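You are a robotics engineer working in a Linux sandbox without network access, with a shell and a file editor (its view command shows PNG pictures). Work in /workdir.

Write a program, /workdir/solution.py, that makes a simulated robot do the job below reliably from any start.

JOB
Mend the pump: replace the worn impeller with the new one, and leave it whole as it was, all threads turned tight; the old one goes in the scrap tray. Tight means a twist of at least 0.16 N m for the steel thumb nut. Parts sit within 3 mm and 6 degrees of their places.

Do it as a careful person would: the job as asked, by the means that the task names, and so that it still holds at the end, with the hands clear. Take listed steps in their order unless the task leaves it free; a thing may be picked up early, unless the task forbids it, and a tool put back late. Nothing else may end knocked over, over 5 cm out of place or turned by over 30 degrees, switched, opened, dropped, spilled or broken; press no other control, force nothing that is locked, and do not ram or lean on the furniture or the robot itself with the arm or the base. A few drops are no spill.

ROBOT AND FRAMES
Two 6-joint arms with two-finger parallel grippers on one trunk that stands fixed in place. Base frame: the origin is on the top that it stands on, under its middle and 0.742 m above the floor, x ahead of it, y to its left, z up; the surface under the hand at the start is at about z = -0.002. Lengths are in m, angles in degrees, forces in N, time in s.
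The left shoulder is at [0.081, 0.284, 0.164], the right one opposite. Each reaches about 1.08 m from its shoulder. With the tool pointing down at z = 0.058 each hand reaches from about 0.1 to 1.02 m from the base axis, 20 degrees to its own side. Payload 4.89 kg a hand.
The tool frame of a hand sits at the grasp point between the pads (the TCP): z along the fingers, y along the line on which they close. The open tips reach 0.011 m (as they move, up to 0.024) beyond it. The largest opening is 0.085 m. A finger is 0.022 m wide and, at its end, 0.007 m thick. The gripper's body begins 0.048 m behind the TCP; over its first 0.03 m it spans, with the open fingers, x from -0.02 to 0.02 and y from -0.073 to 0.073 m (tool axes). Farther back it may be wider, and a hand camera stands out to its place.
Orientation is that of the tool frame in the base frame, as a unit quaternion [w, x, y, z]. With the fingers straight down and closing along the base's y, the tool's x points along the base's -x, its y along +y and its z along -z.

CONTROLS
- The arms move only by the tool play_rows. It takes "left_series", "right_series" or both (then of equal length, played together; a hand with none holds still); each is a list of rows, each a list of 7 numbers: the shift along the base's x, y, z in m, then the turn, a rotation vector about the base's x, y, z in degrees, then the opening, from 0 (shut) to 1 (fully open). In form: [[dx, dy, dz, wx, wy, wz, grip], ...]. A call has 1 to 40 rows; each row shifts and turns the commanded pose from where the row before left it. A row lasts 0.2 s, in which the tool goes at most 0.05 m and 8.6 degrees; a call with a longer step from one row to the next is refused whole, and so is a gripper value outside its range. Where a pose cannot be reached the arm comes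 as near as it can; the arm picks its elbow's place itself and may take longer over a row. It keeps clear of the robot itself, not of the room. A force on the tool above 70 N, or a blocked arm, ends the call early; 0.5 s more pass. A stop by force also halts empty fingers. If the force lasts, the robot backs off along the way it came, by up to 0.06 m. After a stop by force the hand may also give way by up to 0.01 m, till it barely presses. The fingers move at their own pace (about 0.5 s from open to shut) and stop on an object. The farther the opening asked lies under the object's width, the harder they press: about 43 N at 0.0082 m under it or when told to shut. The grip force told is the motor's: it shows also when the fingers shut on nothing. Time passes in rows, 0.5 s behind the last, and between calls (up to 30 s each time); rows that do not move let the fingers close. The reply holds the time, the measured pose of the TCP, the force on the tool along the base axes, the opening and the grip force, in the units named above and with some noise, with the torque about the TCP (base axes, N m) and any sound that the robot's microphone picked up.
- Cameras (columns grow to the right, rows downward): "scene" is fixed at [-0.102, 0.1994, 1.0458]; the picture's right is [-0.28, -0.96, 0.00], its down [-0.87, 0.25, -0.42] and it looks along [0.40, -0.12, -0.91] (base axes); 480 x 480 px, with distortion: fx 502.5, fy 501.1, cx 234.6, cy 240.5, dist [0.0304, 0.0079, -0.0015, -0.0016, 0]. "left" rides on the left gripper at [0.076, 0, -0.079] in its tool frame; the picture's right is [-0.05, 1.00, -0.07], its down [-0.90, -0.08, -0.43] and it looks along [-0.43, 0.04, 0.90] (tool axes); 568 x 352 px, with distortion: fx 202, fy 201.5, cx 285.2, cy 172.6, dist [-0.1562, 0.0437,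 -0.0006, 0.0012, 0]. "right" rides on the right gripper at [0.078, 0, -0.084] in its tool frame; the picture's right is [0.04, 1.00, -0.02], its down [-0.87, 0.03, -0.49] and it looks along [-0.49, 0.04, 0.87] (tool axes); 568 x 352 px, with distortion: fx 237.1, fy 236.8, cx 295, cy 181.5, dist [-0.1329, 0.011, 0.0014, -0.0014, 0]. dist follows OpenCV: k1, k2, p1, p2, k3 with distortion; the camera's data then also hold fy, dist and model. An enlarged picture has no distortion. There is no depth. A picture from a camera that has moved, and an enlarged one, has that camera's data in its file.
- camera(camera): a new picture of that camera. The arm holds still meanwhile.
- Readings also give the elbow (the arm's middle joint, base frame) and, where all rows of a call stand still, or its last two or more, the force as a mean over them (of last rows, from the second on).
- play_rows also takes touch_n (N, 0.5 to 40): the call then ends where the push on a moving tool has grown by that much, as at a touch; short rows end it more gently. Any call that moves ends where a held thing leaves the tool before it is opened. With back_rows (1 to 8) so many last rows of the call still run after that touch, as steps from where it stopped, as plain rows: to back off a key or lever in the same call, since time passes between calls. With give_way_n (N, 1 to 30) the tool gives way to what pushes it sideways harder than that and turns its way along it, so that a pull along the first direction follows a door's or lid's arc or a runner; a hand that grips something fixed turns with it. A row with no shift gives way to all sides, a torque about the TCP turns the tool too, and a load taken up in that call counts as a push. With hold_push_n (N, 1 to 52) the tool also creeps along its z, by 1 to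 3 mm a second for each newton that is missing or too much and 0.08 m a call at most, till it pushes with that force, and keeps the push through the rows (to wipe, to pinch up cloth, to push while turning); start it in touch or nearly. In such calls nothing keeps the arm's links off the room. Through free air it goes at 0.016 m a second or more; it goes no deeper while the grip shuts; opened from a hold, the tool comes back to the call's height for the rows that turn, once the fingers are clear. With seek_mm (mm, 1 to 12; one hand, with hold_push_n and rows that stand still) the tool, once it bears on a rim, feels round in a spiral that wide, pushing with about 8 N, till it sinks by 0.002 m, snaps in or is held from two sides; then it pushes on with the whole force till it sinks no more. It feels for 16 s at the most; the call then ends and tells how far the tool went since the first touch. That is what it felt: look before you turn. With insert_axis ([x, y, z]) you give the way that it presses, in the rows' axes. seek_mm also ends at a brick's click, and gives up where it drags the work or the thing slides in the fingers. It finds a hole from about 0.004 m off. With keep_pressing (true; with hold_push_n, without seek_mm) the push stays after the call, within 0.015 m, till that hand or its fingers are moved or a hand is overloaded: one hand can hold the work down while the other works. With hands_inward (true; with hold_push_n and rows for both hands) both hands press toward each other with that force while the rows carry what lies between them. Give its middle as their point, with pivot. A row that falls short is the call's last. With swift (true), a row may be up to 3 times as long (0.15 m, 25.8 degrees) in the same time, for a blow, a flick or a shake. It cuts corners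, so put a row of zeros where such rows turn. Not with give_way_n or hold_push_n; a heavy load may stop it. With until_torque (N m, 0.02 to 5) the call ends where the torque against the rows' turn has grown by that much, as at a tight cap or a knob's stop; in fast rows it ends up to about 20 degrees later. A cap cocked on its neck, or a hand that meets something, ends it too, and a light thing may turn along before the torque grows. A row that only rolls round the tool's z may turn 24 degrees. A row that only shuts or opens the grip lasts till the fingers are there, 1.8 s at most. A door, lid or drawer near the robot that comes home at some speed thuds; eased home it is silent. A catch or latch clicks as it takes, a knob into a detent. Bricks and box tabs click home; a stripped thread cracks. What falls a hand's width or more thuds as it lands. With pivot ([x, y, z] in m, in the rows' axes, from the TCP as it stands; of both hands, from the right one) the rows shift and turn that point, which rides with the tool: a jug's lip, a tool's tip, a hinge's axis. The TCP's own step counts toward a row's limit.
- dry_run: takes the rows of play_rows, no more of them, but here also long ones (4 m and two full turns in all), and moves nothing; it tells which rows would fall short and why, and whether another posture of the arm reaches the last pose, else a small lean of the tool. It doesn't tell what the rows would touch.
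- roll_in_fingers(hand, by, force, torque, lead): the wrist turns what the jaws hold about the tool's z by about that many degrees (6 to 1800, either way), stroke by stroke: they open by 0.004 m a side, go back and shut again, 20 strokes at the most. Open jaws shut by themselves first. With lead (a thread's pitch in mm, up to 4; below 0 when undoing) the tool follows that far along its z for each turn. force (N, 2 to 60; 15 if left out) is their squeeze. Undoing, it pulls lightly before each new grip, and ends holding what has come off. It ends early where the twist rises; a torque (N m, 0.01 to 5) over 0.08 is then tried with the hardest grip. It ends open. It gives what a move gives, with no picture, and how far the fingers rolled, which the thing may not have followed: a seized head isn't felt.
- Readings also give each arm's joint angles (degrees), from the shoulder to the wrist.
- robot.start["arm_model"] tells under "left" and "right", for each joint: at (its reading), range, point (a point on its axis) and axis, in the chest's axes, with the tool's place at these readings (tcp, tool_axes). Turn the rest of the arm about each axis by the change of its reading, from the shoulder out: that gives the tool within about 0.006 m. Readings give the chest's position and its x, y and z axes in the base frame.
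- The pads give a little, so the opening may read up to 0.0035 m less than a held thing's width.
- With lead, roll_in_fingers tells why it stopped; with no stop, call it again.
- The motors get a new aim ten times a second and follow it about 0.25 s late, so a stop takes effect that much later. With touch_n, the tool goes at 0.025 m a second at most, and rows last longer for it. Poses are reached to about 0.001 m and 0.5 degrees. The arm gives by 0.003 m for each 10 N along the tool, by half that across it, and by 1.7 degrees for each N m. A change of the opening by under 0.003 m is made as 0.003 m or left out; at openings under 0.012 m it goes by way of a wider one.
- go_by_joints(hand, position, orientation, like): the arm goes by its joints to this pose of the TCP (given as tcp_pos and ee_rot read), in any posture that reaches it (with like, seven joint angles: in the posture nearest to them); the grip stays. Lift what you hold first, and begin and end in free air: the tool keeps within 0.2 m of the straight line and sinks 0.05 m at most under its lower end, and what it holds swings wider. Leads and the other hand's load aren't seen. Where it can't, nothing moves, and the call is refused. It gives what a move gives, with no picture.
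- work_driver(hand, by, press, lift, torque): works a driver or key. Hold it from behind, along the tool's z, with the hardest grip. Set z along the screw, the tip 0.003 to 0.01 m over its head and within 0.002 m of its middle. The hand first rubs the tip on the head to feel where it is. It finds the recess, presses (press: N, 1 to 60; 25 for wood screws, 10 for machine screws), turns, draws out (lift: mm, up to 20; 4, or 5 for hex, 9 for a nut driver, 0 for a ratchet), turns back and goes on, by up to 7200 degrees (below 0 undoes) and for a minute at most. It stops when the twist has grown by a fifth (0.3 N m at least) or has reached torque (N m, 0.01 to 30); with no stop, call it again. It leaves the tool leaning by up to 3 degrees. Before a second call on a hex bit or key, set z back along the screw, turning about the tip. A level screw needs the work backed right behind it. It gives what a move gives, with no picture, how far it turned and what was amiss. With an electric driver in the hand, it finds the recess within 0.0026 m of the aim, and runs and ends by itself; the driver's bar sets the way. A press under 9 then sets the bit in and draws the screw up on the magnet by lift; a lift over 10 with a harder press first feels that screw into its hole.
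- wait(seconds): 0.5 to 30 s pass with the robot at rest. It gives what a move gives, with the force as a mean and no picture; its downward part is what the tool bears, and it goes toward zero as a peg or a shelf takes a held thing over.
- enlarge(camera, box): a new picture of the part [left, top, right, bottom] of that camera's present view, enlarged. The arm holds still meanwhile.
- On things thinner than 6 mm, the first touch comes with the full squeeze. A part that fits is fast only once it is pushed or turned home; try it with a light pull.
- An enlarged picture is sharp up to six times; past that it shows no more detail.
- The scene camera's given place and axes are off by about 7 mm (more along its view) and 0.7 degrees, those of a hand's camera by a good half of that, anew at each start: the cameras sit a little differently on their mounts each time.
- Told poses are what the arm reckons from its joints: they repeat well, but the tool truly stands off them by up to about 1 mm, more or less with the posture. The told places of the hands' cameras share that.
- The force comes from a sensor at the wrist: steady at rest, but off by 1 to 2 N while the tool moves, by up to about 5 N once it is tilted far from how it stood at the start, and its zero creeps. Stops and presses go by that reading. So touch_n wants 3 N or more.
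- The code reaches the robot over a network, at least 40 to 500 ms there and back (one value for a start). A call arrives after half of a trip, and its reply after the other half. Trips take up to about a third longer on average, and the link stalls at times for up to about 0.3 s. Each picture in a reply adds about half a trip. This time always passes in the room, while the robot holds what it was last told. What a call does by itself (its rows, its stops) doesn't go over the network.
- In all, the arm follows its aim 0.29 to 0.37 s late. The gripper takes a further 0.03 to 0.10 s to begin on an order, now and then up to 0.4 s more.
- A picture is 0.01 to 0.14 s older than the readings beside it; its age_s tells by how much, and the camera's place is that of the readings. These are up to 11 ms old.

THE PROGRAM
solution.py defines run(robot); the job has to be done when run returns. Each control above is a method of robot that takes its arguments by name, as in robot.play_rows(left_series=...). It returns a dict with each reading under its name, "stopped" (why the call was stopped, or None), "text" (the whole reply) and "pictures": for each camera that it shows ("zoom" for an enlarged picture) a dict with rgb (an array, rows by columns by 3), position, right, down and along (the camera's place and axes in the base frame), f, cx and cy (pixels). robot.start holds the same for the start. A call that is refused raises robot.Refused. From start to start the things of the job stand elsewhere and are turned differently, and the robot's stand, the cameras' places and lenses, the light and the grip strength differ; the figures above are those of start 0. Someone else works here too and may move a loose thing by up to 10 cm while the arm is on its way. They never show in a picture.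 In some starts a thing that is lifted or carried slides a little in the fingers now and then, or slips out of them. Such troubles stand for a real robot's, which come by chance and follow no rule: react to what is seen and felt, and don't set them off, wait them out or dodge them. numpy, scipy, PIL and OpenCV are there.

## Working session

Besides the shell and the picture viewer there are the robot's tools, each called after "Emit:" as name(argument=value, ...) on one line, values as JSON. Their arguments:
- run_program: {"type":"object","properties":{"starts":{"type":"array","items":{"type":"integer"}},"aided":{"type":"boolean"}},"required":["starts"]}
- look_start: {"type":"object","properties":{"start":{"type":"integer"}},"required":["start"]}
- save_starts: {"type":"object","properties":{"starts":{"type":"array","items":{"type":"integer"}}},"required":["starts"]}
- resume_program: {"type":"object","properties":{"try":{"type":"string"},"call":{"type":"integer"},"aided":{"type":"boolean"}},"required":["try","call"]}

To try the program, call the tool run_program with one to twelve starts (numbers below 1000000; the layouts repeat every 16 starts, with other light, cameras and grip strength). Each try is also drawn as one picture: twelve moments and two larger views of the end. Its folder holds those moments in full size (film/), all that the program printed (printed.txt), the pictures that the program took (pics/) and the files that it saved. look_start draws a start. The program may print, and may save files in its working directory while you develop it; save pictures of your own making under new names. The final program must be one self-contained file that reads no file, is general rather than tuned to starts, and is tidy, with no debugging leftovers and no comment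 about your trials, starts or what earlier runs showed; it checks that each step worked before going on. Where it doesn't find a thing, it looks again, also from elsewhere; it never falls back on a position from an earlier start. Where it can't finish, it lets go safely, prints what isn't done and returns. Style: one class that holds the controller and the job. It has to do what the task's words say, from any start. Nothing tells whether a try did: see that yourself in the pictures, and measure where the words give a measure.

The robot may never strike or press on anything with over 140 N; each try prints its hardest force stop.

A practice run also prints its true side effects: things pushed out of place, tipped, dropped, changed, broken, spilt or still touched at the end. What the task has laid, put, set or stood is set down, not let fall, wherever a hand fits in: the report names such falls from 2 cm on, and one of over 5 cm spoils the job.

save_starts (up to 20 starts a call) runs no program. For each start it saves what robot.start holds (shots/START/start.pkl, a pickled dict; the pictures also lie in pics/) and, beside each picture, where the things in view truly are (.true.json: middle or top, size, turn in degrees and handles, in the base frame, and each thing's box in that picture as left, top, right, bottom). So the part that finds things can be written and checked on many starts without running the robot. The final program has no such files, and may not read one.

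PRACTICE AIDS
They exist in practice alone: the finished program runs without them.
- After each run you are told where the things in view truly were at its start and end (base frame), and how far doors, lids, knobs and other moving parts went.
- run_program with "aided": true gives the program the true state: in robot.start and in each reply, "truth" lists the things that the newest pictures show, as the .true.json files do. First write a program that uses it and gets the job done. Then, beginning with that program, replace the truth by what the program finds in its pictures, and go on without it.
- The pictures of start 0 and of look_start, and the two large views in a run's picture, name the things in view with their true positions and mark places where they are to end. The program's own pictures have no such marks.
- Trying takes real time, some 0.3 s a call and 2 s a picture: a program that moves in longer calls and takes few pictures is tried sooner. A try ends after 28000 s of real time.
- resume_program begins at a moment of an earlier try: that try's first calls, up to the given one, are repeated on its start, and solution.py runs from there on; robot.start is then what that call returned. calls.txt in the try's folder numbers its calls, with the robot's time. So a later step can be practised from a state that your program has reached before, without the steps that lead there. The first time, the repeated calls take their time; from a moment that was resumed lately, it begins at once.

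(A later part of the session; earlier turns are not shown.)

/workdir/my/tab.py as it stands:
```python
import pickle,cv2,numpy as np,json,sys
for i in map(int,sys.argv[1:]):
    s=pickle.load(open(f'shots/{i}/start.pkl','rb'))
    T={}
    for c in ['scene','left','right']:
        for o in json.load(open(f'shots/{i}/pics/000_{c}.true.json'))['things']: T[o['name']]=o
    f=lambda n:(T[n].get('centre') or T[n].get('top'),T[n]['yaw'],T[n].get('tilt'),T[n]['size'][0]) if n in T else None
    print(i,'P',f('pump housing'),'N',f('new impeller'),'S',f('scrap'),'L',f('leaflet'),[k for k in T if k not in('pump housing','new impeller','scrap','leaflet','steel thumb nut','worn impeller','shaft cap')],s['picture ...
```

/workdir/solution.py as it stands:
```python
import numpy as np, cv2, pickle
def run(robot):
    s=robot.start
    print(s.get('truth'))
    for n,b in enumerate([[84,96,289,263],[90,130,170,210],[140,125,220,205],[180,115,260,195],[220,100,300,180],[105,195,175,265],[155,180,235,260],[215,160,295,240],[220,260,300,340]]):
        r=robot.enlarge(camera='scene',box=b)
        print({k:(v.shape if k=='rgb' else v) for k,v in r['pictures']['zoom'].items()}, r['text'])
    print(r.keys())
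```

Emit:
run_program(starts=[0], aided=true)

```text
start 0: the program ran to its end; ended at 2 s after 9 calls; force stops 0; side effects: none; picture: runs/002_start0/film.png
truly, at the start (base frame, m): new impeller middle [0.278, 0.082, 0.005], turned -20.0 degrees; pump housing middle [0.188, 0.055, 0.1], turned -93.0 degrees; steel thumb nut middle [0.24, 0.053, 0.115], turned 50.0 degrees; steel thumb nut middle [0.163, 0.102, 0.114], turned -93.0 degrees; steel thumb nut middle [0.159, 0.011, 0.115], turned -76.0 degrees; worn impeller middle [0.187, 0.055, 0.077], turned -93.0 degrees; scrap top [0.105, -0.167, 0.002], turned -174.0 degrees; leaflet middle [0.48, 0.113, 0.122], turned -86.0 degrees
truly, at the end (base frame, m): new impeller middle [0.278, 0.082, 0.005], turned -20.0 degrees; pump housing middle [0.188, 0.055, 0.1], turned -93.0 degrees; shaft cap middle [0.187, 0.055, 0.092], turned -93.0 degrees; steel thumb nut middle [0.24, 0.053, 0.115], turned 50.0 degrees; steel thumb nut middle [0.163, 0.102, 0.114], turned -93.0 degrees; steel thumb nut middle [0.159, 0.011, 0.115], turned -76.0 degrees; worn impeller middle [0.187, 0.055, 0.077], turned -93.0 degrees; scrap top [0.105, -0.167, 0.002], turned -174.0 degrees; leaflet middle [0.48, 0.113, 0.122], turned -86.0 degrees
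), 'right': array([-0.2776, -0.9607,  0.    ]), 'down': array([-0.8731,  0.2523, -0.4171]), 'along': array([ 0.4007, -0.1158, -0.9088]), 'f': 3014.5, 'cx': 864.8, 'cy': 662.3, 'age_s': 0.105, 'rgb': (480, 480, 3)} 6.00 times; it has an f, cx and cy of its own
{'position': array([-0.102 ,  0.1994,  1.0458]), 'right': array([-0.2776, -0.9607,  0.    ]), 'down': array([-0.8731,  0.2523, -0.4171]), 'along': array([ 0.4007, -0.1158, -0.9088]), 'f': 3014.5, 'cx': 566.7, 'cy': 692.7, 'age_s': 0.112, 'rgb': (480, 480, 3)} 6.00 times; it has an f, cx and cy of its own
{'position': array([-0.102 ,  0.1994,  1.0458]), 'right': array([-0.2776, -0.9607,  0.    ]), 'down': array([-0.8731,  0.2523, -0.4171]), 'along': array([ 0.4007, -0.1158, -0.9088]), 'f': 3017.5, 'cx': 327.3, 'cy': 753.3, 'age_s': 0.11, 'rgb': (480, 480, 3)} 6.00 times; it has an f, cx and cy of its own
{'position': array([-0.102 ,  0.1994,  1.0458]), 'right': array([-0.2776, -0.9607,  0.    ]), 'down': array([-0.8731,  0.2523, -0.4171]), 'along': array([ 0.4007, -0.1158, -0.9088]), 'f': 3017.5, 'cx': 87.3, 'cy': 843.3, 'age_s': 0.094, 'rgb': (480, 480, 3)} 6.00 times; it has an f, cx and cy of its own
{'position': array([-0.102 ,  0.1994,  1.0458]), 'right': array([-0.2776, -0.9607,  0.    ]), 'down': array([-0.8731,  0.2523, -0.4171]), 'along': array([ 0.4007, -0.1158, -0.9088]), 'f': 3439.6, 'cx': 885.7, 'cy': 311.5, 'age_s': 0.122, 'rgb': (480, 480, 3)} 6.84 times; it has an f, cx and cy of its own
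{'position': array([-0.102 ,  0.1994,  1.0458]), 'right': array([-0.2776, -0.9607,  0.    ]), 'down': array([-0.8731,  0.2523, -0.4171]), 'along': array([ 0.4007, -0.1158, -0.9088]), 'f': 3008.3, 'cx': 476.5, 'cy': 362.9, 'age_s': 0.12, 'rgb': (480, 480, 3)} 5.99 times; it has an f, cx and cy of its own
{'position': array([-0.102 ,  0.1994,  1.0458]), 'right': array([-0.2776, -0.9607,  0.    ]), 'down': array([-0.8731,  0.2523, -0.4171]), 'along': array([ 0.4007, -0.1158, -0.9088]), 'f': 3011.4, 'cx': 117.7, 'cy': 482.9, 'age_s': 0.094, 'rgb': (480, 480, 3)} 5.99 times; it has an f, cx and cy of its own
{'position': array([-0.102 ,  0.1994,  1.0458]), 'right': array([-0.2776, -0.9607,  0.    ]), 'down': array([-0.8731,  0.2523, -0.4171]), 'along': array([ 0.4007, -0.1158, -0.9088]), 'f': 3005.3, 'cx': 88.1, 'cy': -116.9, 'age_s': 0.125, 'rgb': (480, 480, 3)} 5.98 times; it has an f, cx and cy of its own
dict_keys(['stopped', 'text', '5.98 times; it has an f, cx and cy of its own', 'truth', 'pictures'])
```

```bash
cd /workdir && ls -R runs/002_start0 | head -60; cat runs/002_start0/calls.txt; cat > my/mont.py <<'E'
import cv2,sys,numpy as np
out,cols=sys.argv[1],int(sys.argv[2]); fs=sys.argv[3:]
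ims=[cv2.imread(f) for f in fs]
for im,f in zip(ims,fs): cv2.putText(im,f.split('/')[-1][:-4],(4,16),0,0.5,(0,255,255),1)
h=max(i.shape[0] for i in ims);w=max(i.shape[1] for i in ims)
rows=(len(ims)+cols-1)//cols
M=np.zeros((rows*h,cols*w,3),np.uint8)
for k,i in enumerate(ims): M[k//cols*h:k//cols*h+i.shape[0],k%cols*w:k%cols*w+i.shape[1]]=i
cv2.imwrite(out,M)
E
python3 my/mont.py my/m.png 3 runs/002_start0/pics/*zoom*.png
```

```text
runs/002_start0:
calls.txt
film
film.png
pics
printed.txt
solution.py

runs/002_start0/film:
00_0s.png
01_0s.png
02_0s.png
03_0s.png
04_0s.png
05_0s.png
06_2s.png
07_2s.png
08_2s.png
09_2s.png
10_2s.png
11_2s.png

runs/002_start0/pics:
000_left.json
000_left.png
000_right.json
000_right.png
000_scene.json
000_scene.png
001_zoom.json
001_zoom.png
002_zoom.json
002_zoom.png
003_zoom.json
003_zoom.png
004_zoom.json
004_zoom.png
005_zoom.json
005_zoom.png
006_zoom.json
006_zoom.png
007_zoom.json
007_zoom.png
008_zoom.json
008_zoom.png
009_zoom.json
009_zoom.png
1 0.1 s enlarge
2 0.3 s enlarge
3 0.6 s enlarge
4 0.8 s enlarge
5 1.1 s enlarge
6 1.3 s enlarge
7 1.5 s enlarge
8 1.8 s enlarge
9 2.0 s enlarge
```

View /workdir/my/m.png

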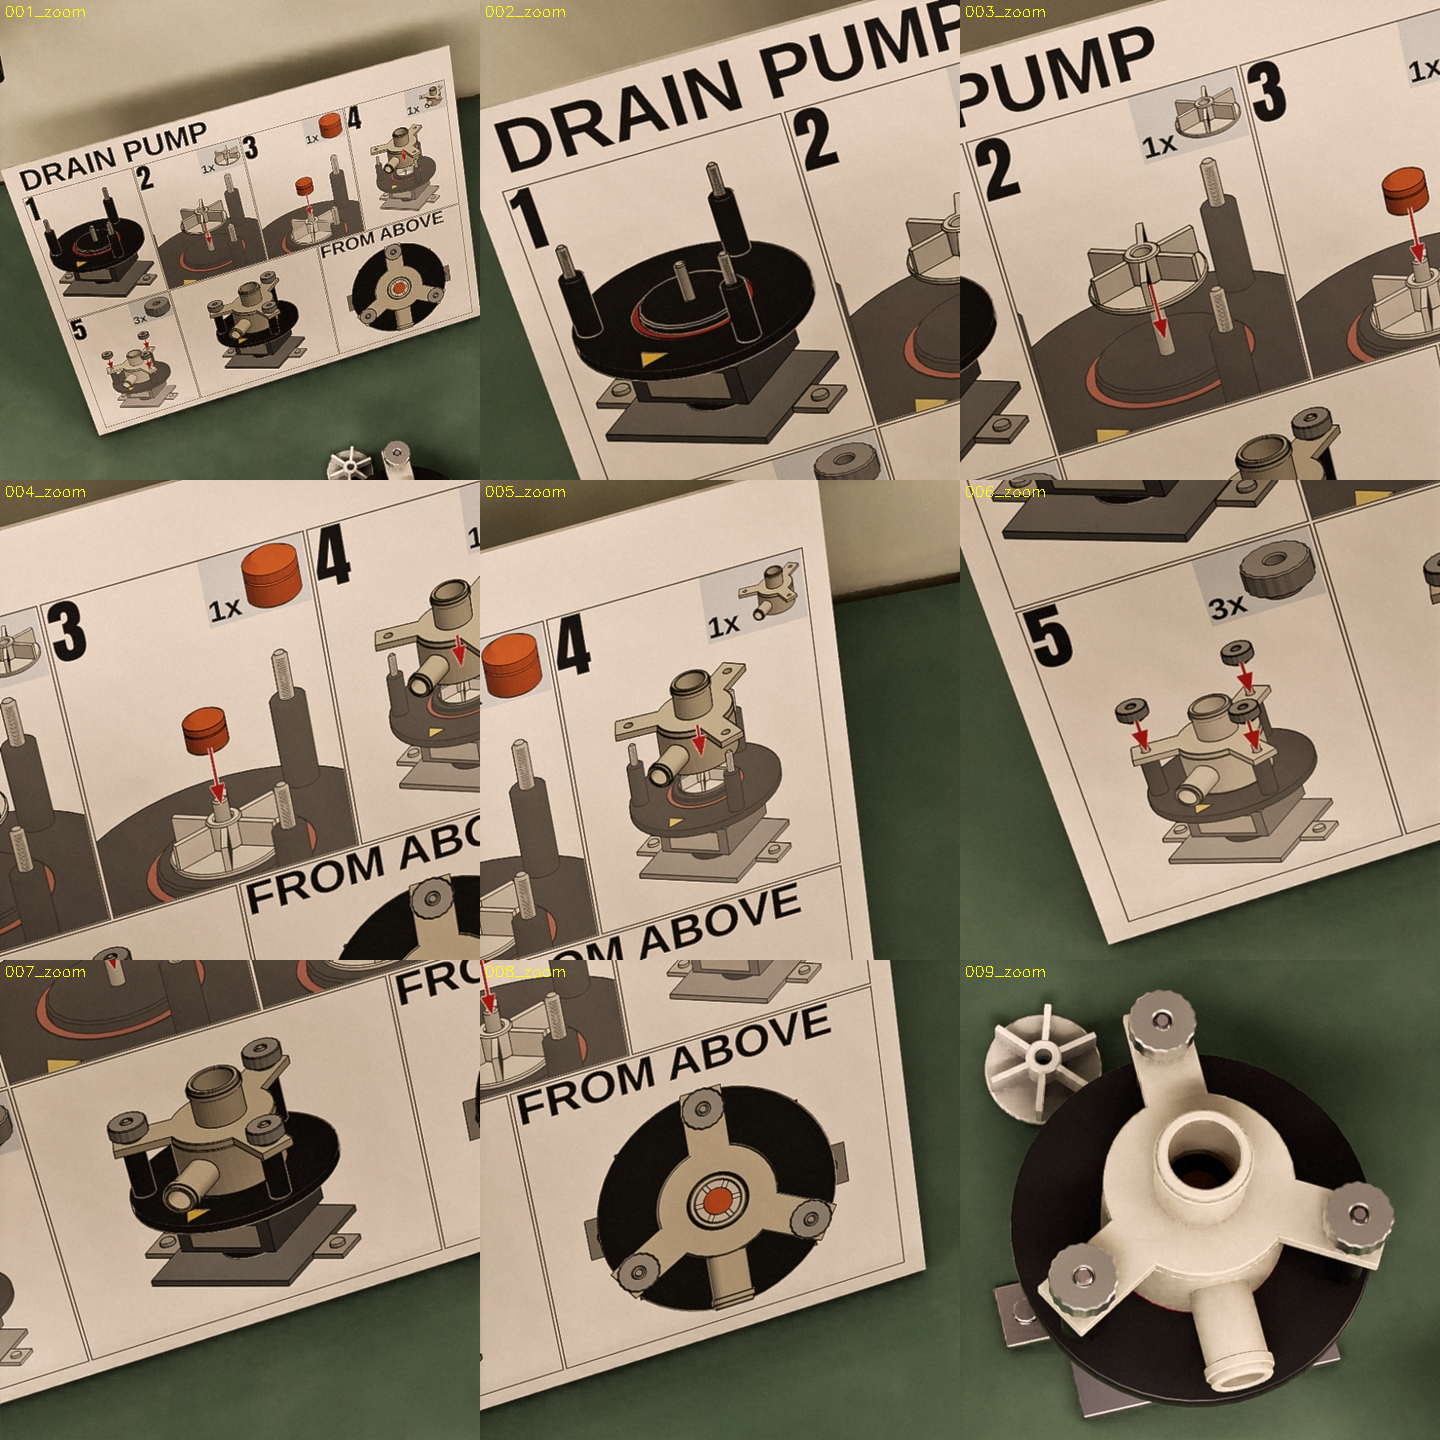

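Emit:
save_starts(starts=[16,17,18,19,20,21,22,23,24,25,26,27,28,29,30,31,32,35,39,51])

```text
shots/16: start.pkl, pics/000_scene.true.json, pics/000_right.true.json, pics/000_left.true.json
shots/17: start.pkl, pics/000_scene.true.json, pics/000_right.true.json, pics/000_left.true.json
shots/18: start.pkl, pics/000_scene.true.json, pics/000_right.true.json, pics/000_left.true.json
shots/19: start.pkl, pics/000_scene.true.json, pics/000_right.true.json, pics/000_left.true.json
shots/20: start.pkl, pics/000_scene.true.json, pics/000_right.true.json, pics/000_left.true.json
shots/21: start.pkl, pics/000_scene.true.json, pics/000_right.true.json, pics/000_left.true.json
shots/22: start.pkl, pics/000_scene.true.json, pics/000_right.true.json, pics/000_left.true.json
shots/23: start.pkl, pics/000_scene.true.json, pics/000_right.true.json, pics/000_left.true.json
shots/24: start.pkl, pics/000_scene.true.json, pics/000_right.true.json, pics/000_left.true.json
shots/25: start.pkl, pics/000_scene.true.json, pics/000_right.true.json, pics/000_left.true.json
shots/26: start.pkl, pics/000_scene.true.json, pics/000_right.true.json, pics/000_left.true.json
shots/27: start.pkl, pics/000_scene.true.json, pics/000_right.true.json, pics/000_left.true.json
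shots/28: start.pkl, pics/000_scene.true.json, pics/000_right.true.json, pics/000_left.true.json
shots/29: start.pkl, pics/000_scene.true.json, pics/000_right.true.json, pics/000_left.true.json
shots/30: start.pkl, pics/000_scene.true.json, pics/000_right.true.json, pics/000_left.true.json
shots/31: start.pkl, pics/000_scene.true.json, pics/000_right.true.json, pics/000_left.true.json
shots/32: start.pkl, pics/000_scene.true.json, pics/000_right.true.json, pics/000_left.true.json
shots/35: start.pkl, pics/000_scene.true.json, pics/000_right.true.json, pics/000_left.true.json
shots/39: start.pkl, pics/000_scene.true.json, pics/000_right.true.json, pics/000_left.true.json
shots/51: start.pkl, pics/000_scene.true.json, pics/000_right.true.json, pics/000_left.true.json
```

```bash
cd /workdir && python3 my/tab.py $(seq 16 32) 35 39 51 | sed 's/, None, 0.116//; s/\[\]//'
```

```text
16 P ([0.188, 0.055, 0.1], -93.0, 0, 0.12) N ([0.278, 0.082, 0.005], -20.0, 0, 0.043) S ([0.105, -0.167, 0.002], -174.0) L ([0.48, 0.113, 0.122], -86.0, 0, 0.393)  206.3 189.2 223.8
17 P ([0.189, 0.136, 0.1], -93.0, 0, 0.121) N ([0.348, 0.12, 0.004], 42.0, 0, 0.044) S ([0.055, -0.148, 0.001], -54.0) L ([0.525, 0.164, 0.139], -96.0, 0, 0.452)  187.2 192.9 523.2
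18 P ([0.202, 0.042, 0.1], -94.0, 0, 0.118) N ([0.306, -0.07, 0.007], 92.0, 0, 0.043) S ([0.138, -0.171, 0.004], -97.0) L ([0.498, -0.001, 0.141], -92.0, 0, 0.449)  176.6 210.1 647.7
19 P ([0.176, 0.151, 0.099], -87.0, 0, 0.124) N ([0.022, 0.128, 0.001], -16.0, 0, 0.045) S ([0.169, -0.069, -0.003], 19.0) L ([0.496, 0.168, 0.132], -91.0, 0, 0.44)  215.0 213.9 647.7
20 P ([0.174, -0.08, 0.112], -94.0, 0, 0.136) N ([0.219, -0.209, 0.004], -141.0, 0, 0.049) S ([0.012, -0.21, 0.0], -94.0) L ([0.433, -0.144, 0.121], -92.0, 0, 0.398)  176.5 197.1 504.0
21 P ([0.176, 0.015, 0.101], -97.0, 0, 0.126) N ([0.268, 0.122, 0.002], -141.0, 0, 0.046) S ([0.181, -0.163, -0.002], -67.0) L ([0.454, -0.1, 0.119], -97.0, 0, 0.398)  183.4 182.7 465.2
22 P ([0.201, 0.099, 0.097], -95.0, 0, 0.118) N None S ([0.105, -0.118, 0.0], -1.0) L ([0.53, 0.129, 0.137], -105.0, 0, 0.445)  201.1 198.5 576.6
23 P ([0.158, -0.114, 0.109], -88.0, 0, 0.132) N ([0.243, -0.177, 0.004], -14.0, 0, 0.048) S ([0.281, -0.406, 0.0], 23.0) L ([0.412, -0.034, 0.121], -76.0, 0, 0.395) ['scrap tray'] 200.6 195.9 538.9
24 P ([0.186, 0.051, 0.108], -90.0, 0, 0.127) N ([0.308, 0.072, 0.008], -43.0, 0, 0.046) S ([0.141, -0.153, 0.004], 177.0) L ([0.502, 0.03, 0.129], -101.0, 0, 0.409)  219.1 167.3 660.8
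25 P ([0.182, 0.03, 0.105], -87.0, 0, 0.132) N ([0.193, 0.15, 0.001], -62.0, 0, 0.048) S ([0.228, -0.176, -0.004], -125.0) L ([0.473, -0.03, 0.132], -86.0, 0, 0.442)  175.8 183.7 437.2
26 P ([0.188, 0.122, 0.093], -89.0, 0, 0.119) N ([0.247, -0.066, -0.001], -55.0, 0, 0.043) S ([0.084, -0.166, -0.005], -110.0) L ([0.502, 0.235, 0.125], -98.0, 0, 0.423)  185.2 200.7 520.3
27 P ([0.166, 0.029, 0.1], -85.0, 0, 0.124) N ([0.281, -0.077, 0.003], 47.0, 0, 0.045) S ([0.031, -0.231, -0.001], -97.0) L ([0.486, -0.018, 0.13], -96.0, 0, 0.429)  187.8 176.2 234.4
28 P ([0.19, 0.078, 0.099], -90.0, 0, 0.123) N ([0.326, -0.085, 0.002], 108.0, 0, 0.044) S ([0.131, -0.143, -0.002], -78.0) L ([0.512, 0.037, 0.133], -88.0, 0, 0.439)  205.0 169.0 452.7
29 P ([0.161, 0.084, 0.098], -95.0, 0, 0.123) N ([0.224, -0.044, 0.001], 139.0, 0, 0.045) S ([0.149, -0.159, -0.003], -38.0) L ([0.409, -0.047, 0.136], -103.0, 0, 0.453)  205.1 196.4 213.1
30 P ([0.21, 0.136, 0.097], -96.0, 0, 0.124) N ([0.312, 0.061, -0.001], -102.0, 0, 0.045) S None L ([0.483, 0.173, 0.118], -96.0, 0, 0.403) ['scrap tray'] 237.0 235.4 533.6
31 P ([0.196, 0.061, 0.1], -89.0, 0, 0.121) N ([0.129, 0.187, 0.005], -61.0, 0, 0.044) S ([0.269, -0.113, 0.001], -23.0) L ([0.502, 0.182, 0.131], -83.0, 0, 0.424) ['scrap tray'] 174.4 189.9 462.2
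32 P ([0.188, 0.055, 0.1], -93.0, 0, 0.12) N ([0.278, 0.082, 0.005], -20.0, 0, 0.043) S ([0.105, -0.167, 0.002], -174.0) L ([0.48, 0.113, 0.122], -86.0, 0, 0.393)  202.1 188.2 410.9
35 P ([0.176, 0.151, 0.099], -87.0, 0, 0.124) N ([0.022, 0.128, 0.001], -16.0, 0, 0.045) S ([0.169, -0.069, -0.003], 19.0) L ([0.496, 0.168, 0.132], -91.0, 0, 0.44) ['scrap tray'] 187.7 182.5 596.2
39 P ([0.158, -0.114, 0.109], -88.0, 0, 0.132) N ([0.243, -0.177, 0.004], -14.0, 0, 0.048) S ([0.281, -0.406, 0.0], 23.0) L ([0.412, -0.034, 0.121], -76.0, 0, 0.395)  194.0 164.2 667.4
51 P ([0.176, 0.151, 0.099], -87.0, 0, 0.124) N ([0.022, 0.128, 0.001], -16.0, 0, 0.045) S ([0.169, -0.069, -0.003], 19.0) L ([0.496, 0.168, 0.132], -91.0, 0, 0.44) ['scrap tray'] 166.5 176.8 519.8
```

View /workdir/runs/002_start0/film.png

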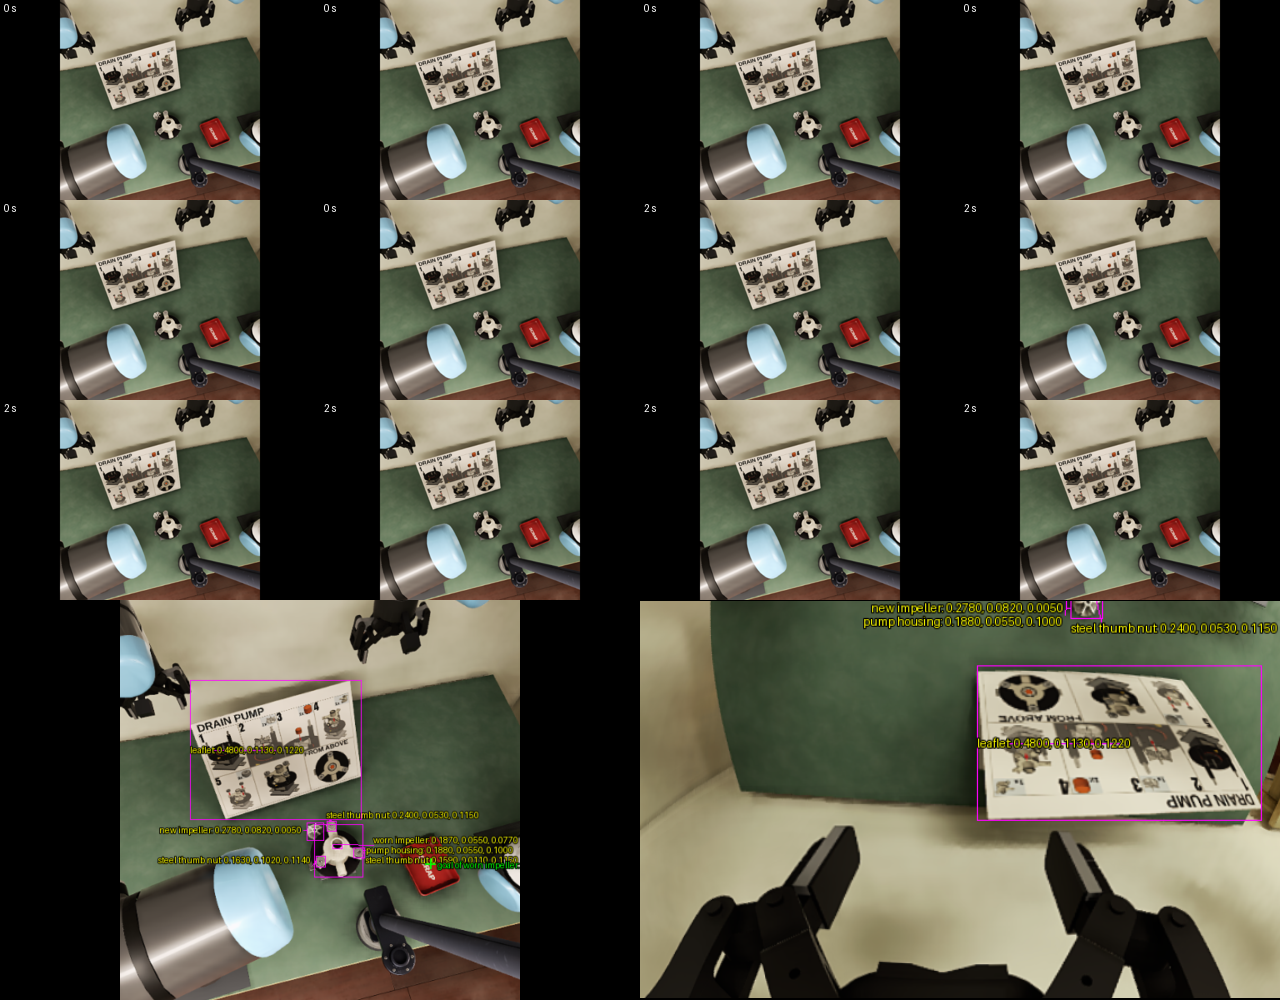

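```bash
cd /workdir && cat > my/base.py <<'E'
import numpy as np, cv2, pickle
from scipy.spatial.transform import Rotation as Rot
def down(phi,tilt=0):
    c,s=np.cos(np.radians(phi)),np.sin(np.radians(phi))
    R=np.array([[c,s,0],[s,-c,0],[0,0,-1.]]).T
    return R@Rot.from_euler('y',tilt,degrees=True).as_matrix()
def q2R(q): return Rot.from_quat([q[1],q[2],q[3],q[0]]).as_matrix()
class B:
    def __init__(s,robot,h='right'):
        s.r=robot;s.h=h;s.st=dict(robot.start);s.g={'left':1.,'right':1.};s.T={}
        s.upd(robot.start)
    def upd(s,r):
        s.st.update(r)
        if r.get('truth'):
            tr=r['truth']; tr=tr['things'] if isinstance(tr,dict) else tr
            d={}
            for o in tr: d.setdefault(o['name'],[]).append(o)
            s.T.update(d)
        return r
    def p(s): return np.array(s.st[s.h+'_tcp_pos'])
    def R(s): return q2R(s.st[s.h+'_ee_rot'])
    def phi(s): R=s.R(); return np.degrees(np.arctan2(R[1,0],R[0,0]))%360
    def show(s,tag,r=None):
        h=s.h;t=s.st
        extra=[l for l in (r or {}).get('text','').split('\n') if not l.startswith(('left_','right_','chest','time_s'))]
        print(tag,'t',t['time_s'],'p',t[h+'_tcp_pos'],'phi %.1f'%s.phi(),'F',t[h+'_force'],'T',t[h+'_wrist_torque'],'o',t[h+'_opening'],'g',t[h+'_grasp_force'],(r or {}).get('stopped'),extra)
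    def rows(s,rows,**k):
        return s.upd(s.r.play_rows(**{s.h+'_series':[[float(x) for x in r] for r in rows]},**k))
    def move(s,p=None,R=None,g=None,v=0.04,w=8,still=0,turn=None,**k):
        if g is not None: s.g[s.h]=g
        d=np.zeros(3) if p is None else np.array(p)-s.p()
        rv=np.zeros(3) if R is None else Rot.from_matrix(R@s.R().T).as_rotvec(degrees=True)
        if turn is not None: rv=np.array([0,0,turn])
        n=int(max(1,np.ceil(np.linalg.norm(d)/v),np.ceil(np.linalg.norm(rv)/w)))
        rows=[[*(d/n),*(rv/n),s.g[s.h]]]*n+[[0]*6+[s.g[s.h]]]*still
        for i in range(0,len(rows),40):
            r=s.rows(rows[i:i+40],**k)
            if r['stopped']: break
        return r
    def grip(s,w,n=3):
        s.g[s.h]=min(1,max(0,w/0.085)); return s.rows([[0]*6+[s.g[s.h]]]*n)
    def cam(s,c=None): return s.upd(s.r.camera(camera=c or s.h))['pictures'][c or s.h]
    def zoom(s,P,rad,c=None,pic=None):
        c=c or s.h
        pic=pic or s.cam(c)
        d=np.array(P)-pic['position'];z=d@pic['along'];x=d@pic['right']/z;y=d@pic['down']/z
        k=pic.get('dist',np.zeros(5));r2=x*x+y*y;m=1+k[0]*r2+k[1]*r2*r2
        u=pic['cx']+pic['f']*x*m;v=pic['cy']+pic['f']*y*m;h=pic['f']*rad/z
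        H,W=pic['rgb'].shape[:2]
        return s.upd(s.r.enlarge(camera=c,box=[int(max(0,u-h)),int(max(0,v-h)),int(min(W,u+h)),int(min(H,v+h))]))['pictures']['zoom']
E
cat > my/e.py <<'E'
def run(robot):
    b=B(robot)
    P=np.array(b.T['pump housing'][0]['centre'])
    r=b.move([0.3,-0.1,0.36]); print(r['text'],r.keys(),r['pictures'].keys())
    r=b.move([P[0],P[1],0.30],turn=90); b.show('a',r); print(b.st['right_joint angles'])
    b.cam(); b.cam('scene')
    r=b.move([P[0],P[1],0.18],down(270)); b.show('a',r)
    z=b.zoom(P,0.08); print(z['rgb'].shape,z['f'])
    b.h='left'
    b.move([0.35,0.45,0.3]); 
    b.move(None,turn=-90)
    b.move([0.25,0.3,0.2],down(70,-45)); b.show('l')
    b.cam()
    b.zoom(P+[0,0,0.15],0.15)
    b.zoom(P+[0,0,-0.03],0.08)
    b.zoom([0,0,0.1],0.12)
    b.h='right'
    r=b.move(None,turn=90); b.show('a',r); print(b.st['right_joint angles'])
    z=b.zoom(P,0.08)
    b.zoom(P+[0,0,0.15],0.15,'left')
    b.cam('scene')
E
cat my/base.py my/e.py > solution.py
```

```text
(no output)
```

Emit:
run_program(starts=[0], aided=true)

```text
start 0: the program ran to its end; ended at 20 s after 23 calls; force stops 0; side effects: none; picture: runs/004_start0/film.png
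truly, at the start (base frame, m): new impeller middle [0.278, 0.082, 0.005], turned -20.0 degrees; pump housing middle [0.188, 0.055, 0.1], turned -93.0 degrees; steel thumb nut middle [0.24, 0.053, 0.115], turned 50.0 degrees; steel thumb nut middle [0.163, 0.102, 0.114], turned -93.0 degrees; steel thumb nut middle [0.159, 0.011, 0.115], turned -76.0 degrees; worn impeller middle [0.187, 0.055, 0.077], turned -93.0 degrees; scrap top [0.105, -0.167, 0.002], turned -174.0 degrees; leaflet middle [0.48, 0.113, 0.122], turned -86.0 degrees
truly, at the end (base frame, m): new impeller middle [0.278, 0.082, 0.005], turned -20.0 degrees; pump housing middle [0.188, 0.055, 0.1], turned -93.0 degrees; steel thumb nut middle [0.24, 0.053, 0.115], turned 50.0 degrees; steel thumb nut middle [0.163, 0.102, 0.114], turned -93.0 degrees; steel thumb nut middle [0.159, 0.011, 0.115], turned -76.0 degrees; worn impeller middle [0.187, 0.055, 0.077], turned -93.0 degrees; scrap top [0.105, -0.167, 0.002], turned -174.0 degrees; scrap tray middle [0.105, -0.167, 0.013], turned -174.0 degrees; leaflet middle [0.48, 0.113, 0.122], turned -86.0 degrees
time_s: 1.7
left_tcp_pos: [0.4859, 0.3498, 0.3605]
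left_ee_rot: [0.0, 0.0, 1.0, -0.001]
left_force: [0.3, -0.1, 0.0]
left_wrist_torque: [0.0, 0.04, 0.0]
left_opening: 0.0852
left_grasp_force: 0.1
left_joint angles: [-8.8, -11.0, 0.0, 97.9, 86.8, 90.0, -8.8]
left_elbow: [-0.0189, 0.4009, 0.5811]
right_tcp_pos: [0.2999, -0.1, 0.3602]
right_ee_rot: [0.001, 0.0, 1.0, 0.0]
right_force: [0.5, 0.3, 0.3]
right_wrist_torque: [-0.02, 0.06, 0.0]
right_opening: 0.0852
right_grasp_force: 0.0
right_joint angles: [33.6, -15.6, 0.0, 101.4, 85.9, 90.1, 33.7]
right_elbow: [-0.039, -0.478, 0.5729]
right joints allow a turn about the tool's z of: [140.0, -200.0]
chest position: [-0.0001, -0.0001, 0.164]
chest axes: [[1.0, -0.0001, 0.0], [0.0001, 1.0, 0.0], [0.0, 0.0, 1.0]] dict_keys(['stopped', 'text', 'time_s', 'left_tcp_pos', 'left_ee_rot', 'left_force', 'left_wrist_torque', 'left_opening', 'left_grasp_force', 'left_joint angles', 'left_elbow', 'right_tcp_pos', 'right_ee_rot', 'right_force', 'right_wrist_torque', 'right_opening', 'right_grasp_force', 'right_joint angles', 'right_elbow', "right joints allow a turn about the tool's z of", 'chest position', 'chest axes', 'truth', 'pictures']) dict_keys([])
a t 4.9 p [0.1885, 0.0547, 0.2998] phi 270.1 F [0.2, 0.0, 0.6] T [0.02, 0.02, 0.01] o 0.0852 g 0.0 None ["right joints allow a turn about the tool's z of: [200.0, -140.0]"]
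[59.0, -2.1, 0.0, 99.0, 96.7, 89.9, -31.1]
a t 6.7 p [0.1878, 0.0551, 0.1801] phi 269.8 F [0.1, 0.6, 0.8] T [-0.07, 0.02, 0.02] o 0.0852 g 0.1 None ["right joints allow a turn about the tool's z of: [200.0, -140.0]"]
(351, 568, 3) 373.6
l t 14.1 p [0.2677, 0.3281, 0.2175] phi 74.2 F [1.5, 0.5, 2.8] T [0.15, 0.09, -0.1] o 0.0852 g 0.1 None ['']
a t 18.9 p [0.1879, 0.0552, 0.1801] phi 0.0 F [0.1, 0.5, 0.2] T [-0.06, 0.02, 0.01] o 0.0852 g 0.0 None ["right joints allow a turn about the tool's z of: [290.0, -50.0]"]
[59.0, 2.4, 0.0, 112.7, 115.2, 89.8, -121.0]
```

```bash
cd /workdir && ls runs/004_start0/pics/*.png | xargs -n1 basename | tr '\n' ' '; python3 my/mont.py my/m.png 3 $(ls runs/004_start0/pics/*.png | tail -n +4 | grep -v -e 'left' ) $(ls runs/004_start0/pics/*left.png | sed -n 2p)
```

```text
000_left.png 000_right.png 000_scene.png 003_right.png 005_scene.png 007_right.png 008_zoom.png 013_left.png 014_left.png 015_zoom.png 016_left.png 017_zoom.png 018_left.png 019_zoom.png 022_right.png 023_zoom.png 024_left.png 025_zoom.png 026_scene.png 
```

View /workdir/my/m.png

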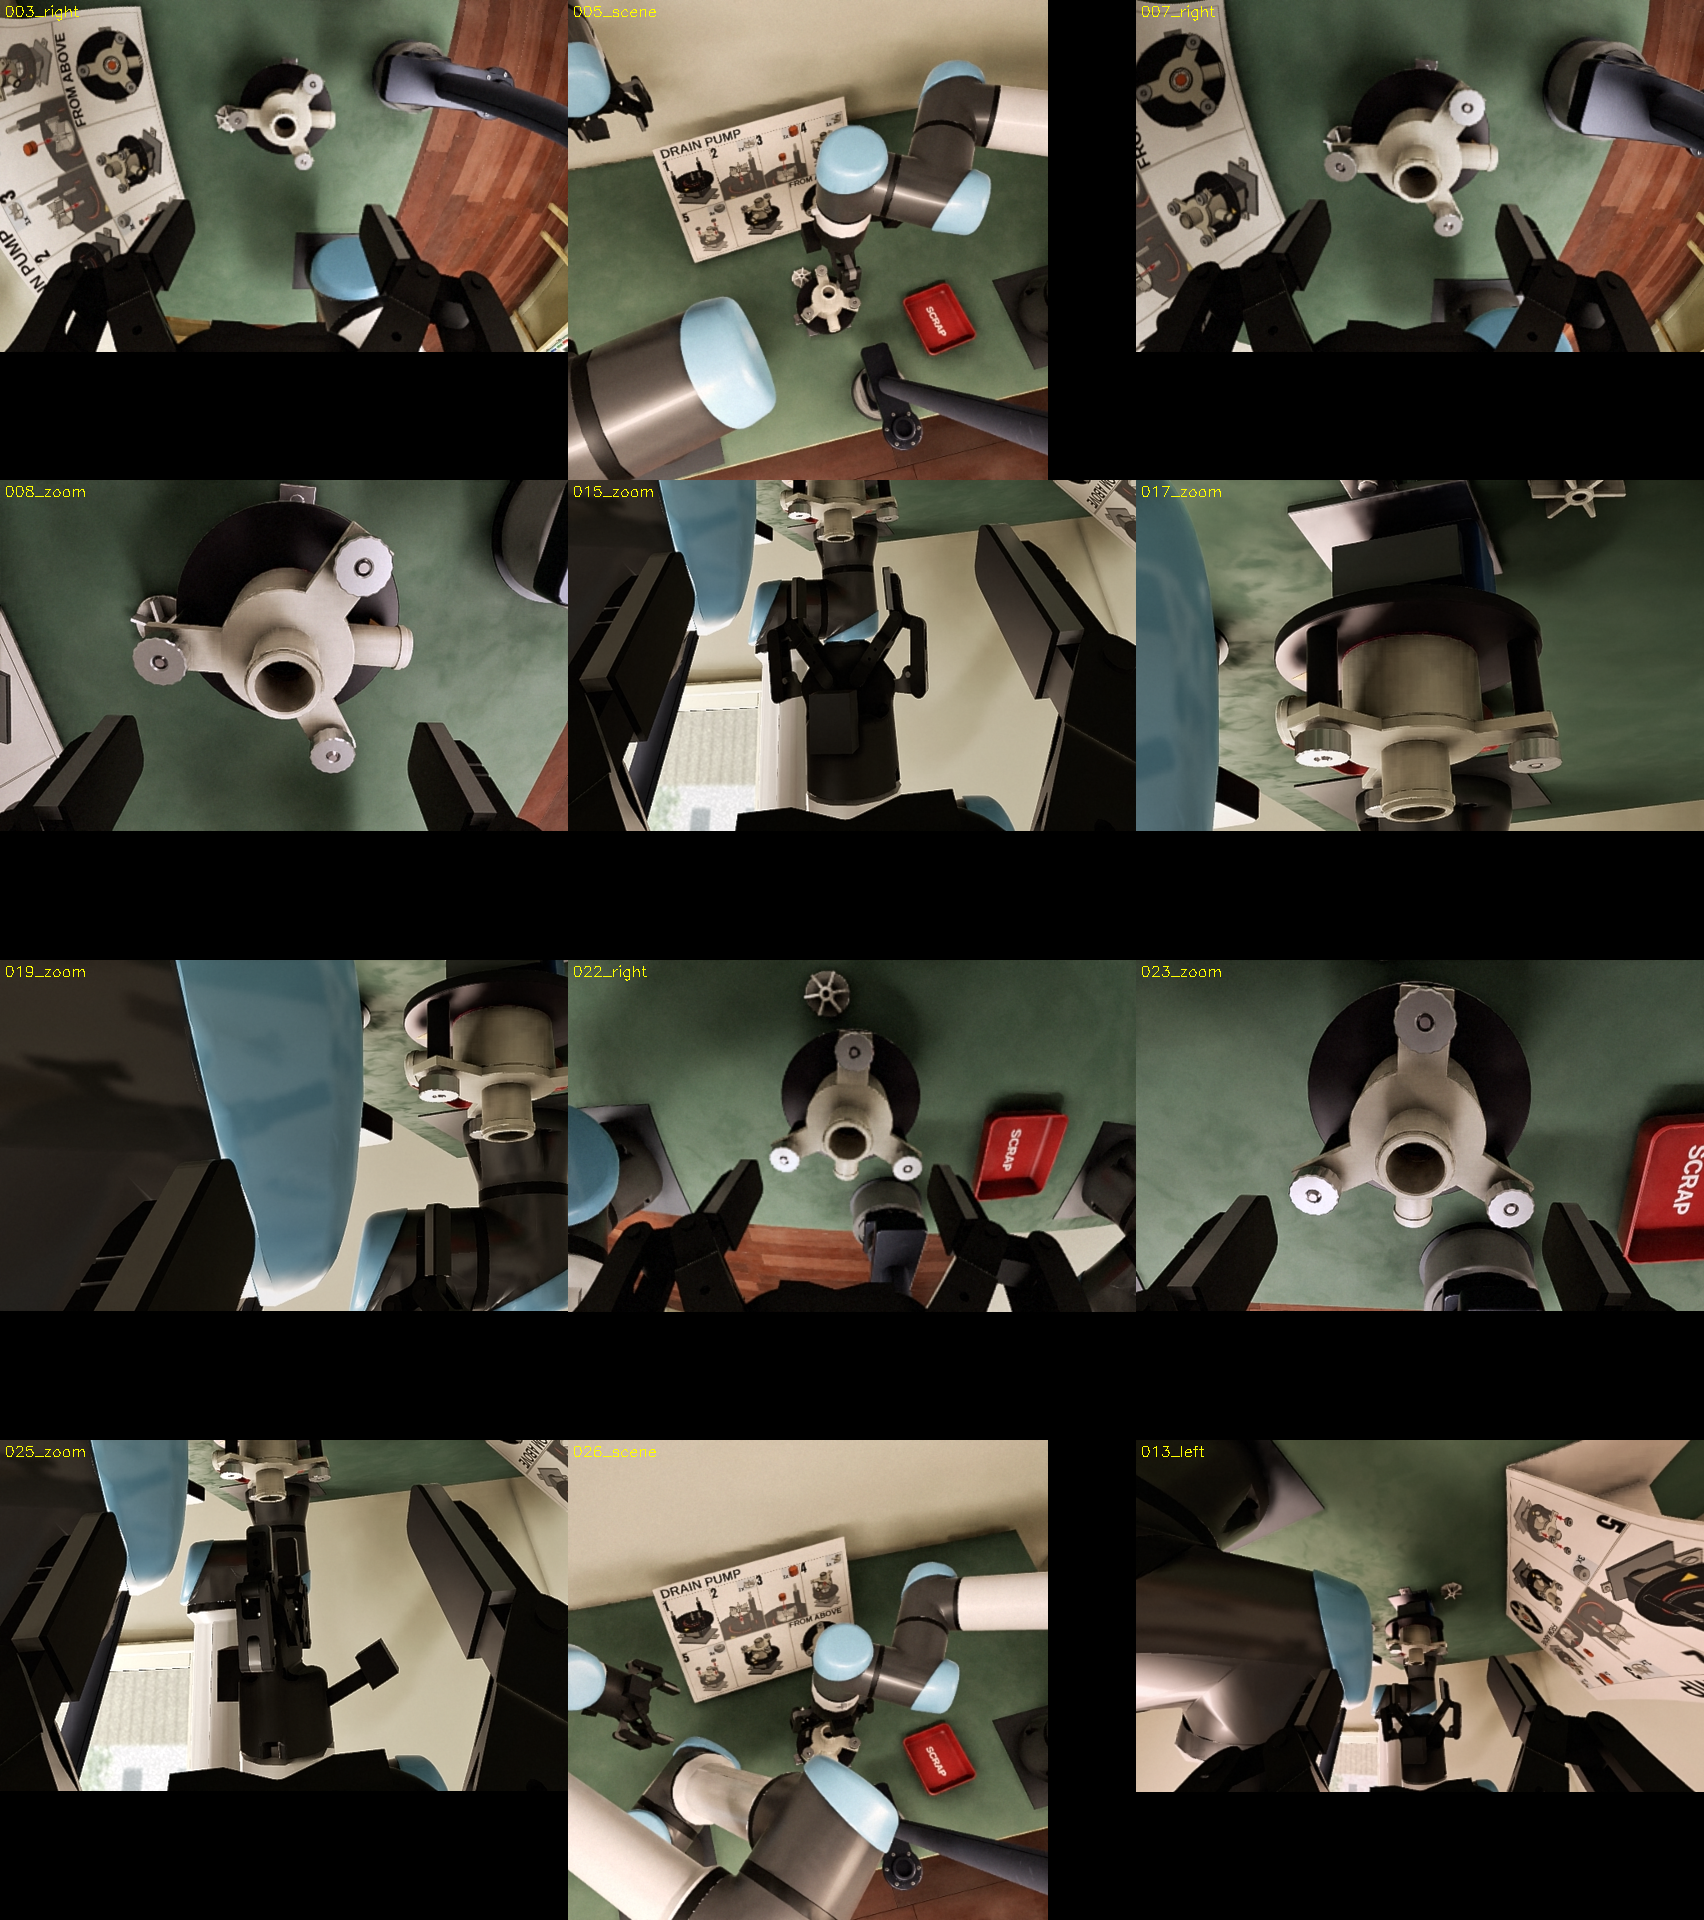

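```bash
cd /workdir && sed -i "s/if not l.startswith(('left_','right_','chest','time_s'))/if l and not l.startswith(('left','right','chest','time_s'))/" my/base.py && cat > my/e.py <<'E'
def run(robot):
    b=B(robot)
    P=np.array(b.T['pump housing'][0]['centre'])
    N=np.array(b.T['steel thumb nut'][0]['centre'])
    def nuts(): 
        b.cam(); print([(o['centre'],o['yaw'],o['tilt'],o['foot_top_z']) for o in b.T['steel thumb nut']][0])
    r=b.move([0.3,-0.1,0.36])
    r=b.move([N[0],N[1],0.25],turn=60,g=0.45)
    r=b.move([N[0],N[1],0.16],down(240),still=2); b.show('above',r)
    r=b.move([N[0],N[1],0.1335],down(240),v=0.005,still=3); b.show('at',r)
    b.zoom(N,0.025)
    r=b.grip(0.019); b.show('grip',r)
    b.zoom(N,0.025)
    r=b.grip(0.03); b.show('open',r)
    r=b.move(None,down(330),still=3); b.show('turn',r)
    r=b.grip(0.019); b.show('grip',r)
    r=b.grip(0.03); b.show('open',r)
    r=b.move(b.p()+b.R()[:,1]*0.001,None,still=3); b.show('shift',r)
    r=b.grip(0.019); b.show('grip',r)
    r=b.grip(0.0); b.show('grip',r)
    r=b.grip(0.03); b.show('open',r)
    r=b.move([N[0],N[1],0.1335],down(240),still=3); b.show('turn',r)
    nuts()
    for i in range(12):
        r=b.upd(robot.roll_in_fingers(hand='right',by=-360,force=30,lead=-0.8,torque=0.6)); b.show('roll',r)
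        print([l for l in r['text'].split('\n') if l.startswith('right ')])
        nuts()
        if b.st['right_opening']<0.025: break
    b.zoom(N,0.025)
E
cat my/base.py my/e.py > solution.py
```

```text
(no output)
```

Emit:
run_program(starts=[0], aided=true)

```text
start 0: the program ran to its end; ended at 164 s after 29 calls; force stops 0; side effects: dp nut0 is still touched; picture: runs/005_start0/film.png
truly, at the start (base frame, m): new impeller middle [0.278, 0.082, 0.005], turned -20.0 degrees; pump housing middle [0.188, 0.055, 0.1], turned -93.0 degrees; steel thumb nut middle [0.24, 0.053, 0.115], turned 50.0 degrees; steel thumb nut middle [0.163, 0.102, 0.114], turned -93.0 degrees; steel thumb nut middle [0.159, 0.011, 0.115], turned -76.0 degrees; worn impeller middle [0.187, 0.055, 0.077], turned -93.0 degrees; scrap top [0.105, -0.167, 0.002], turned -174.0 degrees; leaflet middle [0.48, 0.113, 0.122], turned -86.0 degrees
truly, at the end (base frame, m): new impeller middle [0.278, 0.082, 0.005], turned -20.0 degrees; pump housing middle [0.188, 0.055, 0.1], turned -93.0 degrees; steel thumb nut middle [0.24, 0.052, 0.123], turned 28.0 degrees; steel thumb nut middle [0.163, 0.102, 0.114], turned -93.0 degrees; steel thumb nut middle [0.159, 0.011, 0.115], turned -76.0 degrees; worn impeller middle [0.187, 0.055, 0.077], turned -93.0 degrees; scrap top [0.105, -0.167, 0.002], turned -174.0 degrees; leaflet middle [0.48, 0.113, 0.122], turned -86.0 degrees; scrap tray middle [0.105, -0.167, 0.013], turned -174.0 degrees
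above t 5.9 p [0.2402, 0.0532, 0.1592] phi 239.9 F [-0.2, 0.5, 0.9] T [-0.06, -0.03, 0.02] o 0.0384 g 0.1 None []
at t 8.4 p [0.2405, 0.053, 0.1341] phi 239.9 F [0.5, 0.5, 0.6] T [-0.05, 0.1, 0.02] o 0.0384 g 0.1 None []
grip t 10.7 p [0.2401, 0.0532, 0.1342] phi 239.9 F [1.0, 3.9, 0.8] T [0.03, -0.01, 0.0] o 0.0224 g 16.2 None []
open t 12.7 p [0.24, 0.0529, 0.134] phi 239.9 F [0.2, 0.5, 0.3] T [-0.05, 0.05, 0.01] o 0.0304 g 0.0 None []
turn t 16.5 p [0.24, 0.0534, 0.1337] phi 330.0 F [0.2, -0.1, 0.8] T [0.02, 0.05, 0.0] o 0.0304 g 0.1 None []
grip t 18.2 p [0.2397, 0.053, 0.1337] phi 330.0 F [0.4, 0.4, 0.7] T [-0.04, 0.06, 0.02] o 0.0219 g 20.2 None []
open t 19.8 p [0.2398, 0.053, 0.1336] phi 330.0 F [0.4, 0.4, 0.4] T [-0.05, 0.07, 0.01] o 0.0299 g 0.2 None []
shift t 21.4 p [0.2395, 0.0517, 0.1336] phi 330.0 F [0.2, 0.5, 0.4] T [-0.07, 0.04, 0.02] o 0.0299 g 0.1 None []
grip t 23.2 p [0.2402, 0.0524, 0.1336] phi 330.1 F [0.9, 4.0, 0.2] T [-0.06, -0.02, 0.03] o 0.0219 g 16.4 None []
grip t 24.7 p [0.2402, 0.0524, 0.1336] phi 330.1 F [1.1, 3.3, 0.4] T [0.0, 0.04, 0.02] o 0.0219 g 40.8 None []
open t 26.3 p [0.2397, 0.0515, 0.1337] phi 330.1 F [0.2, 0.4, 0.4] T [-0.05, 0.04, 0.0] o 0.0299 g 0.1 None []
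turn t 30.1 p [0.2399, 0.0528, 0.1335] phi 240.3 F [-0.4, 0.2, 0.0] T [-0.04, -0.05, 0.01] o 0.0299 g 0.1 None []
([0.24, 0.053, 0.115], 50.0, 0, [0.108, 0.122])
roll t 66.7 p [0.2395, 0.0527, 0.1342] phi 240.3 F [0.1, 0.6, 0.1] T [-0.09, 0.02, 0.01] o 0.0328 g 0.0 None ['fingers rolled: -360.0', 'strokes: 4']
[]
([0.24, 0.053, 0.116], 51.0, 0, [0.109, 0.122])
roll t 103.7 p [0.2397, 0.053, 0.1347] phi 239.3 F [-0.3, 0.5, 0.2] T [-0.07, -0.03, 0.0] o 0.0337 g 0.0 None ['fingers rolled: -360.0', 'strokes: 4']
[]
([0.24, 0.053, 0.117], 54.0, 0, [0.11, 0.123])
roll t 141.0 p [0.2396, 0.0529, 0.1357] phi 239.1 F [0.2, 0.4, -0.1] T [-0.07, 0.06, 0.02] o 0.0332 g 0.0 None ['fingers rolled: -360.0', 'strokes: 4']
[]
([0.24, 0.053, 0.118], 58.0, 0, [0.111, 0.124])
roll t 163.6 p [0.2399, 0.0528, 0.1412] phi 29.0 F [-0.3, 0.3, -0.1] T [-0.04, -0.03, -0.02] o 0.0213 g 42.8 it has come off its thread and is still held ['fingers rolled: -330.0', 'strokes: 3', 'stopped: it has come off its thread and is still held']
[]
([0.24, 0.052, 0.123], 28.0, 1, [0.116, 0.13])
```

```bash
cd /workdir && python3 my/mont.py my/m.png 2 runs/005_start0/pics/*zoom.png $(ls runs/005_start0/pics/*right.png | tail -1); tail -5 runs/005_start0/calls.txt
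```

```text
25 141.2 s camera
26 163.6 s roll_in_fingers
27 163.7 s camera
28 163.9 s camera
29 164.2 s enlarge
```

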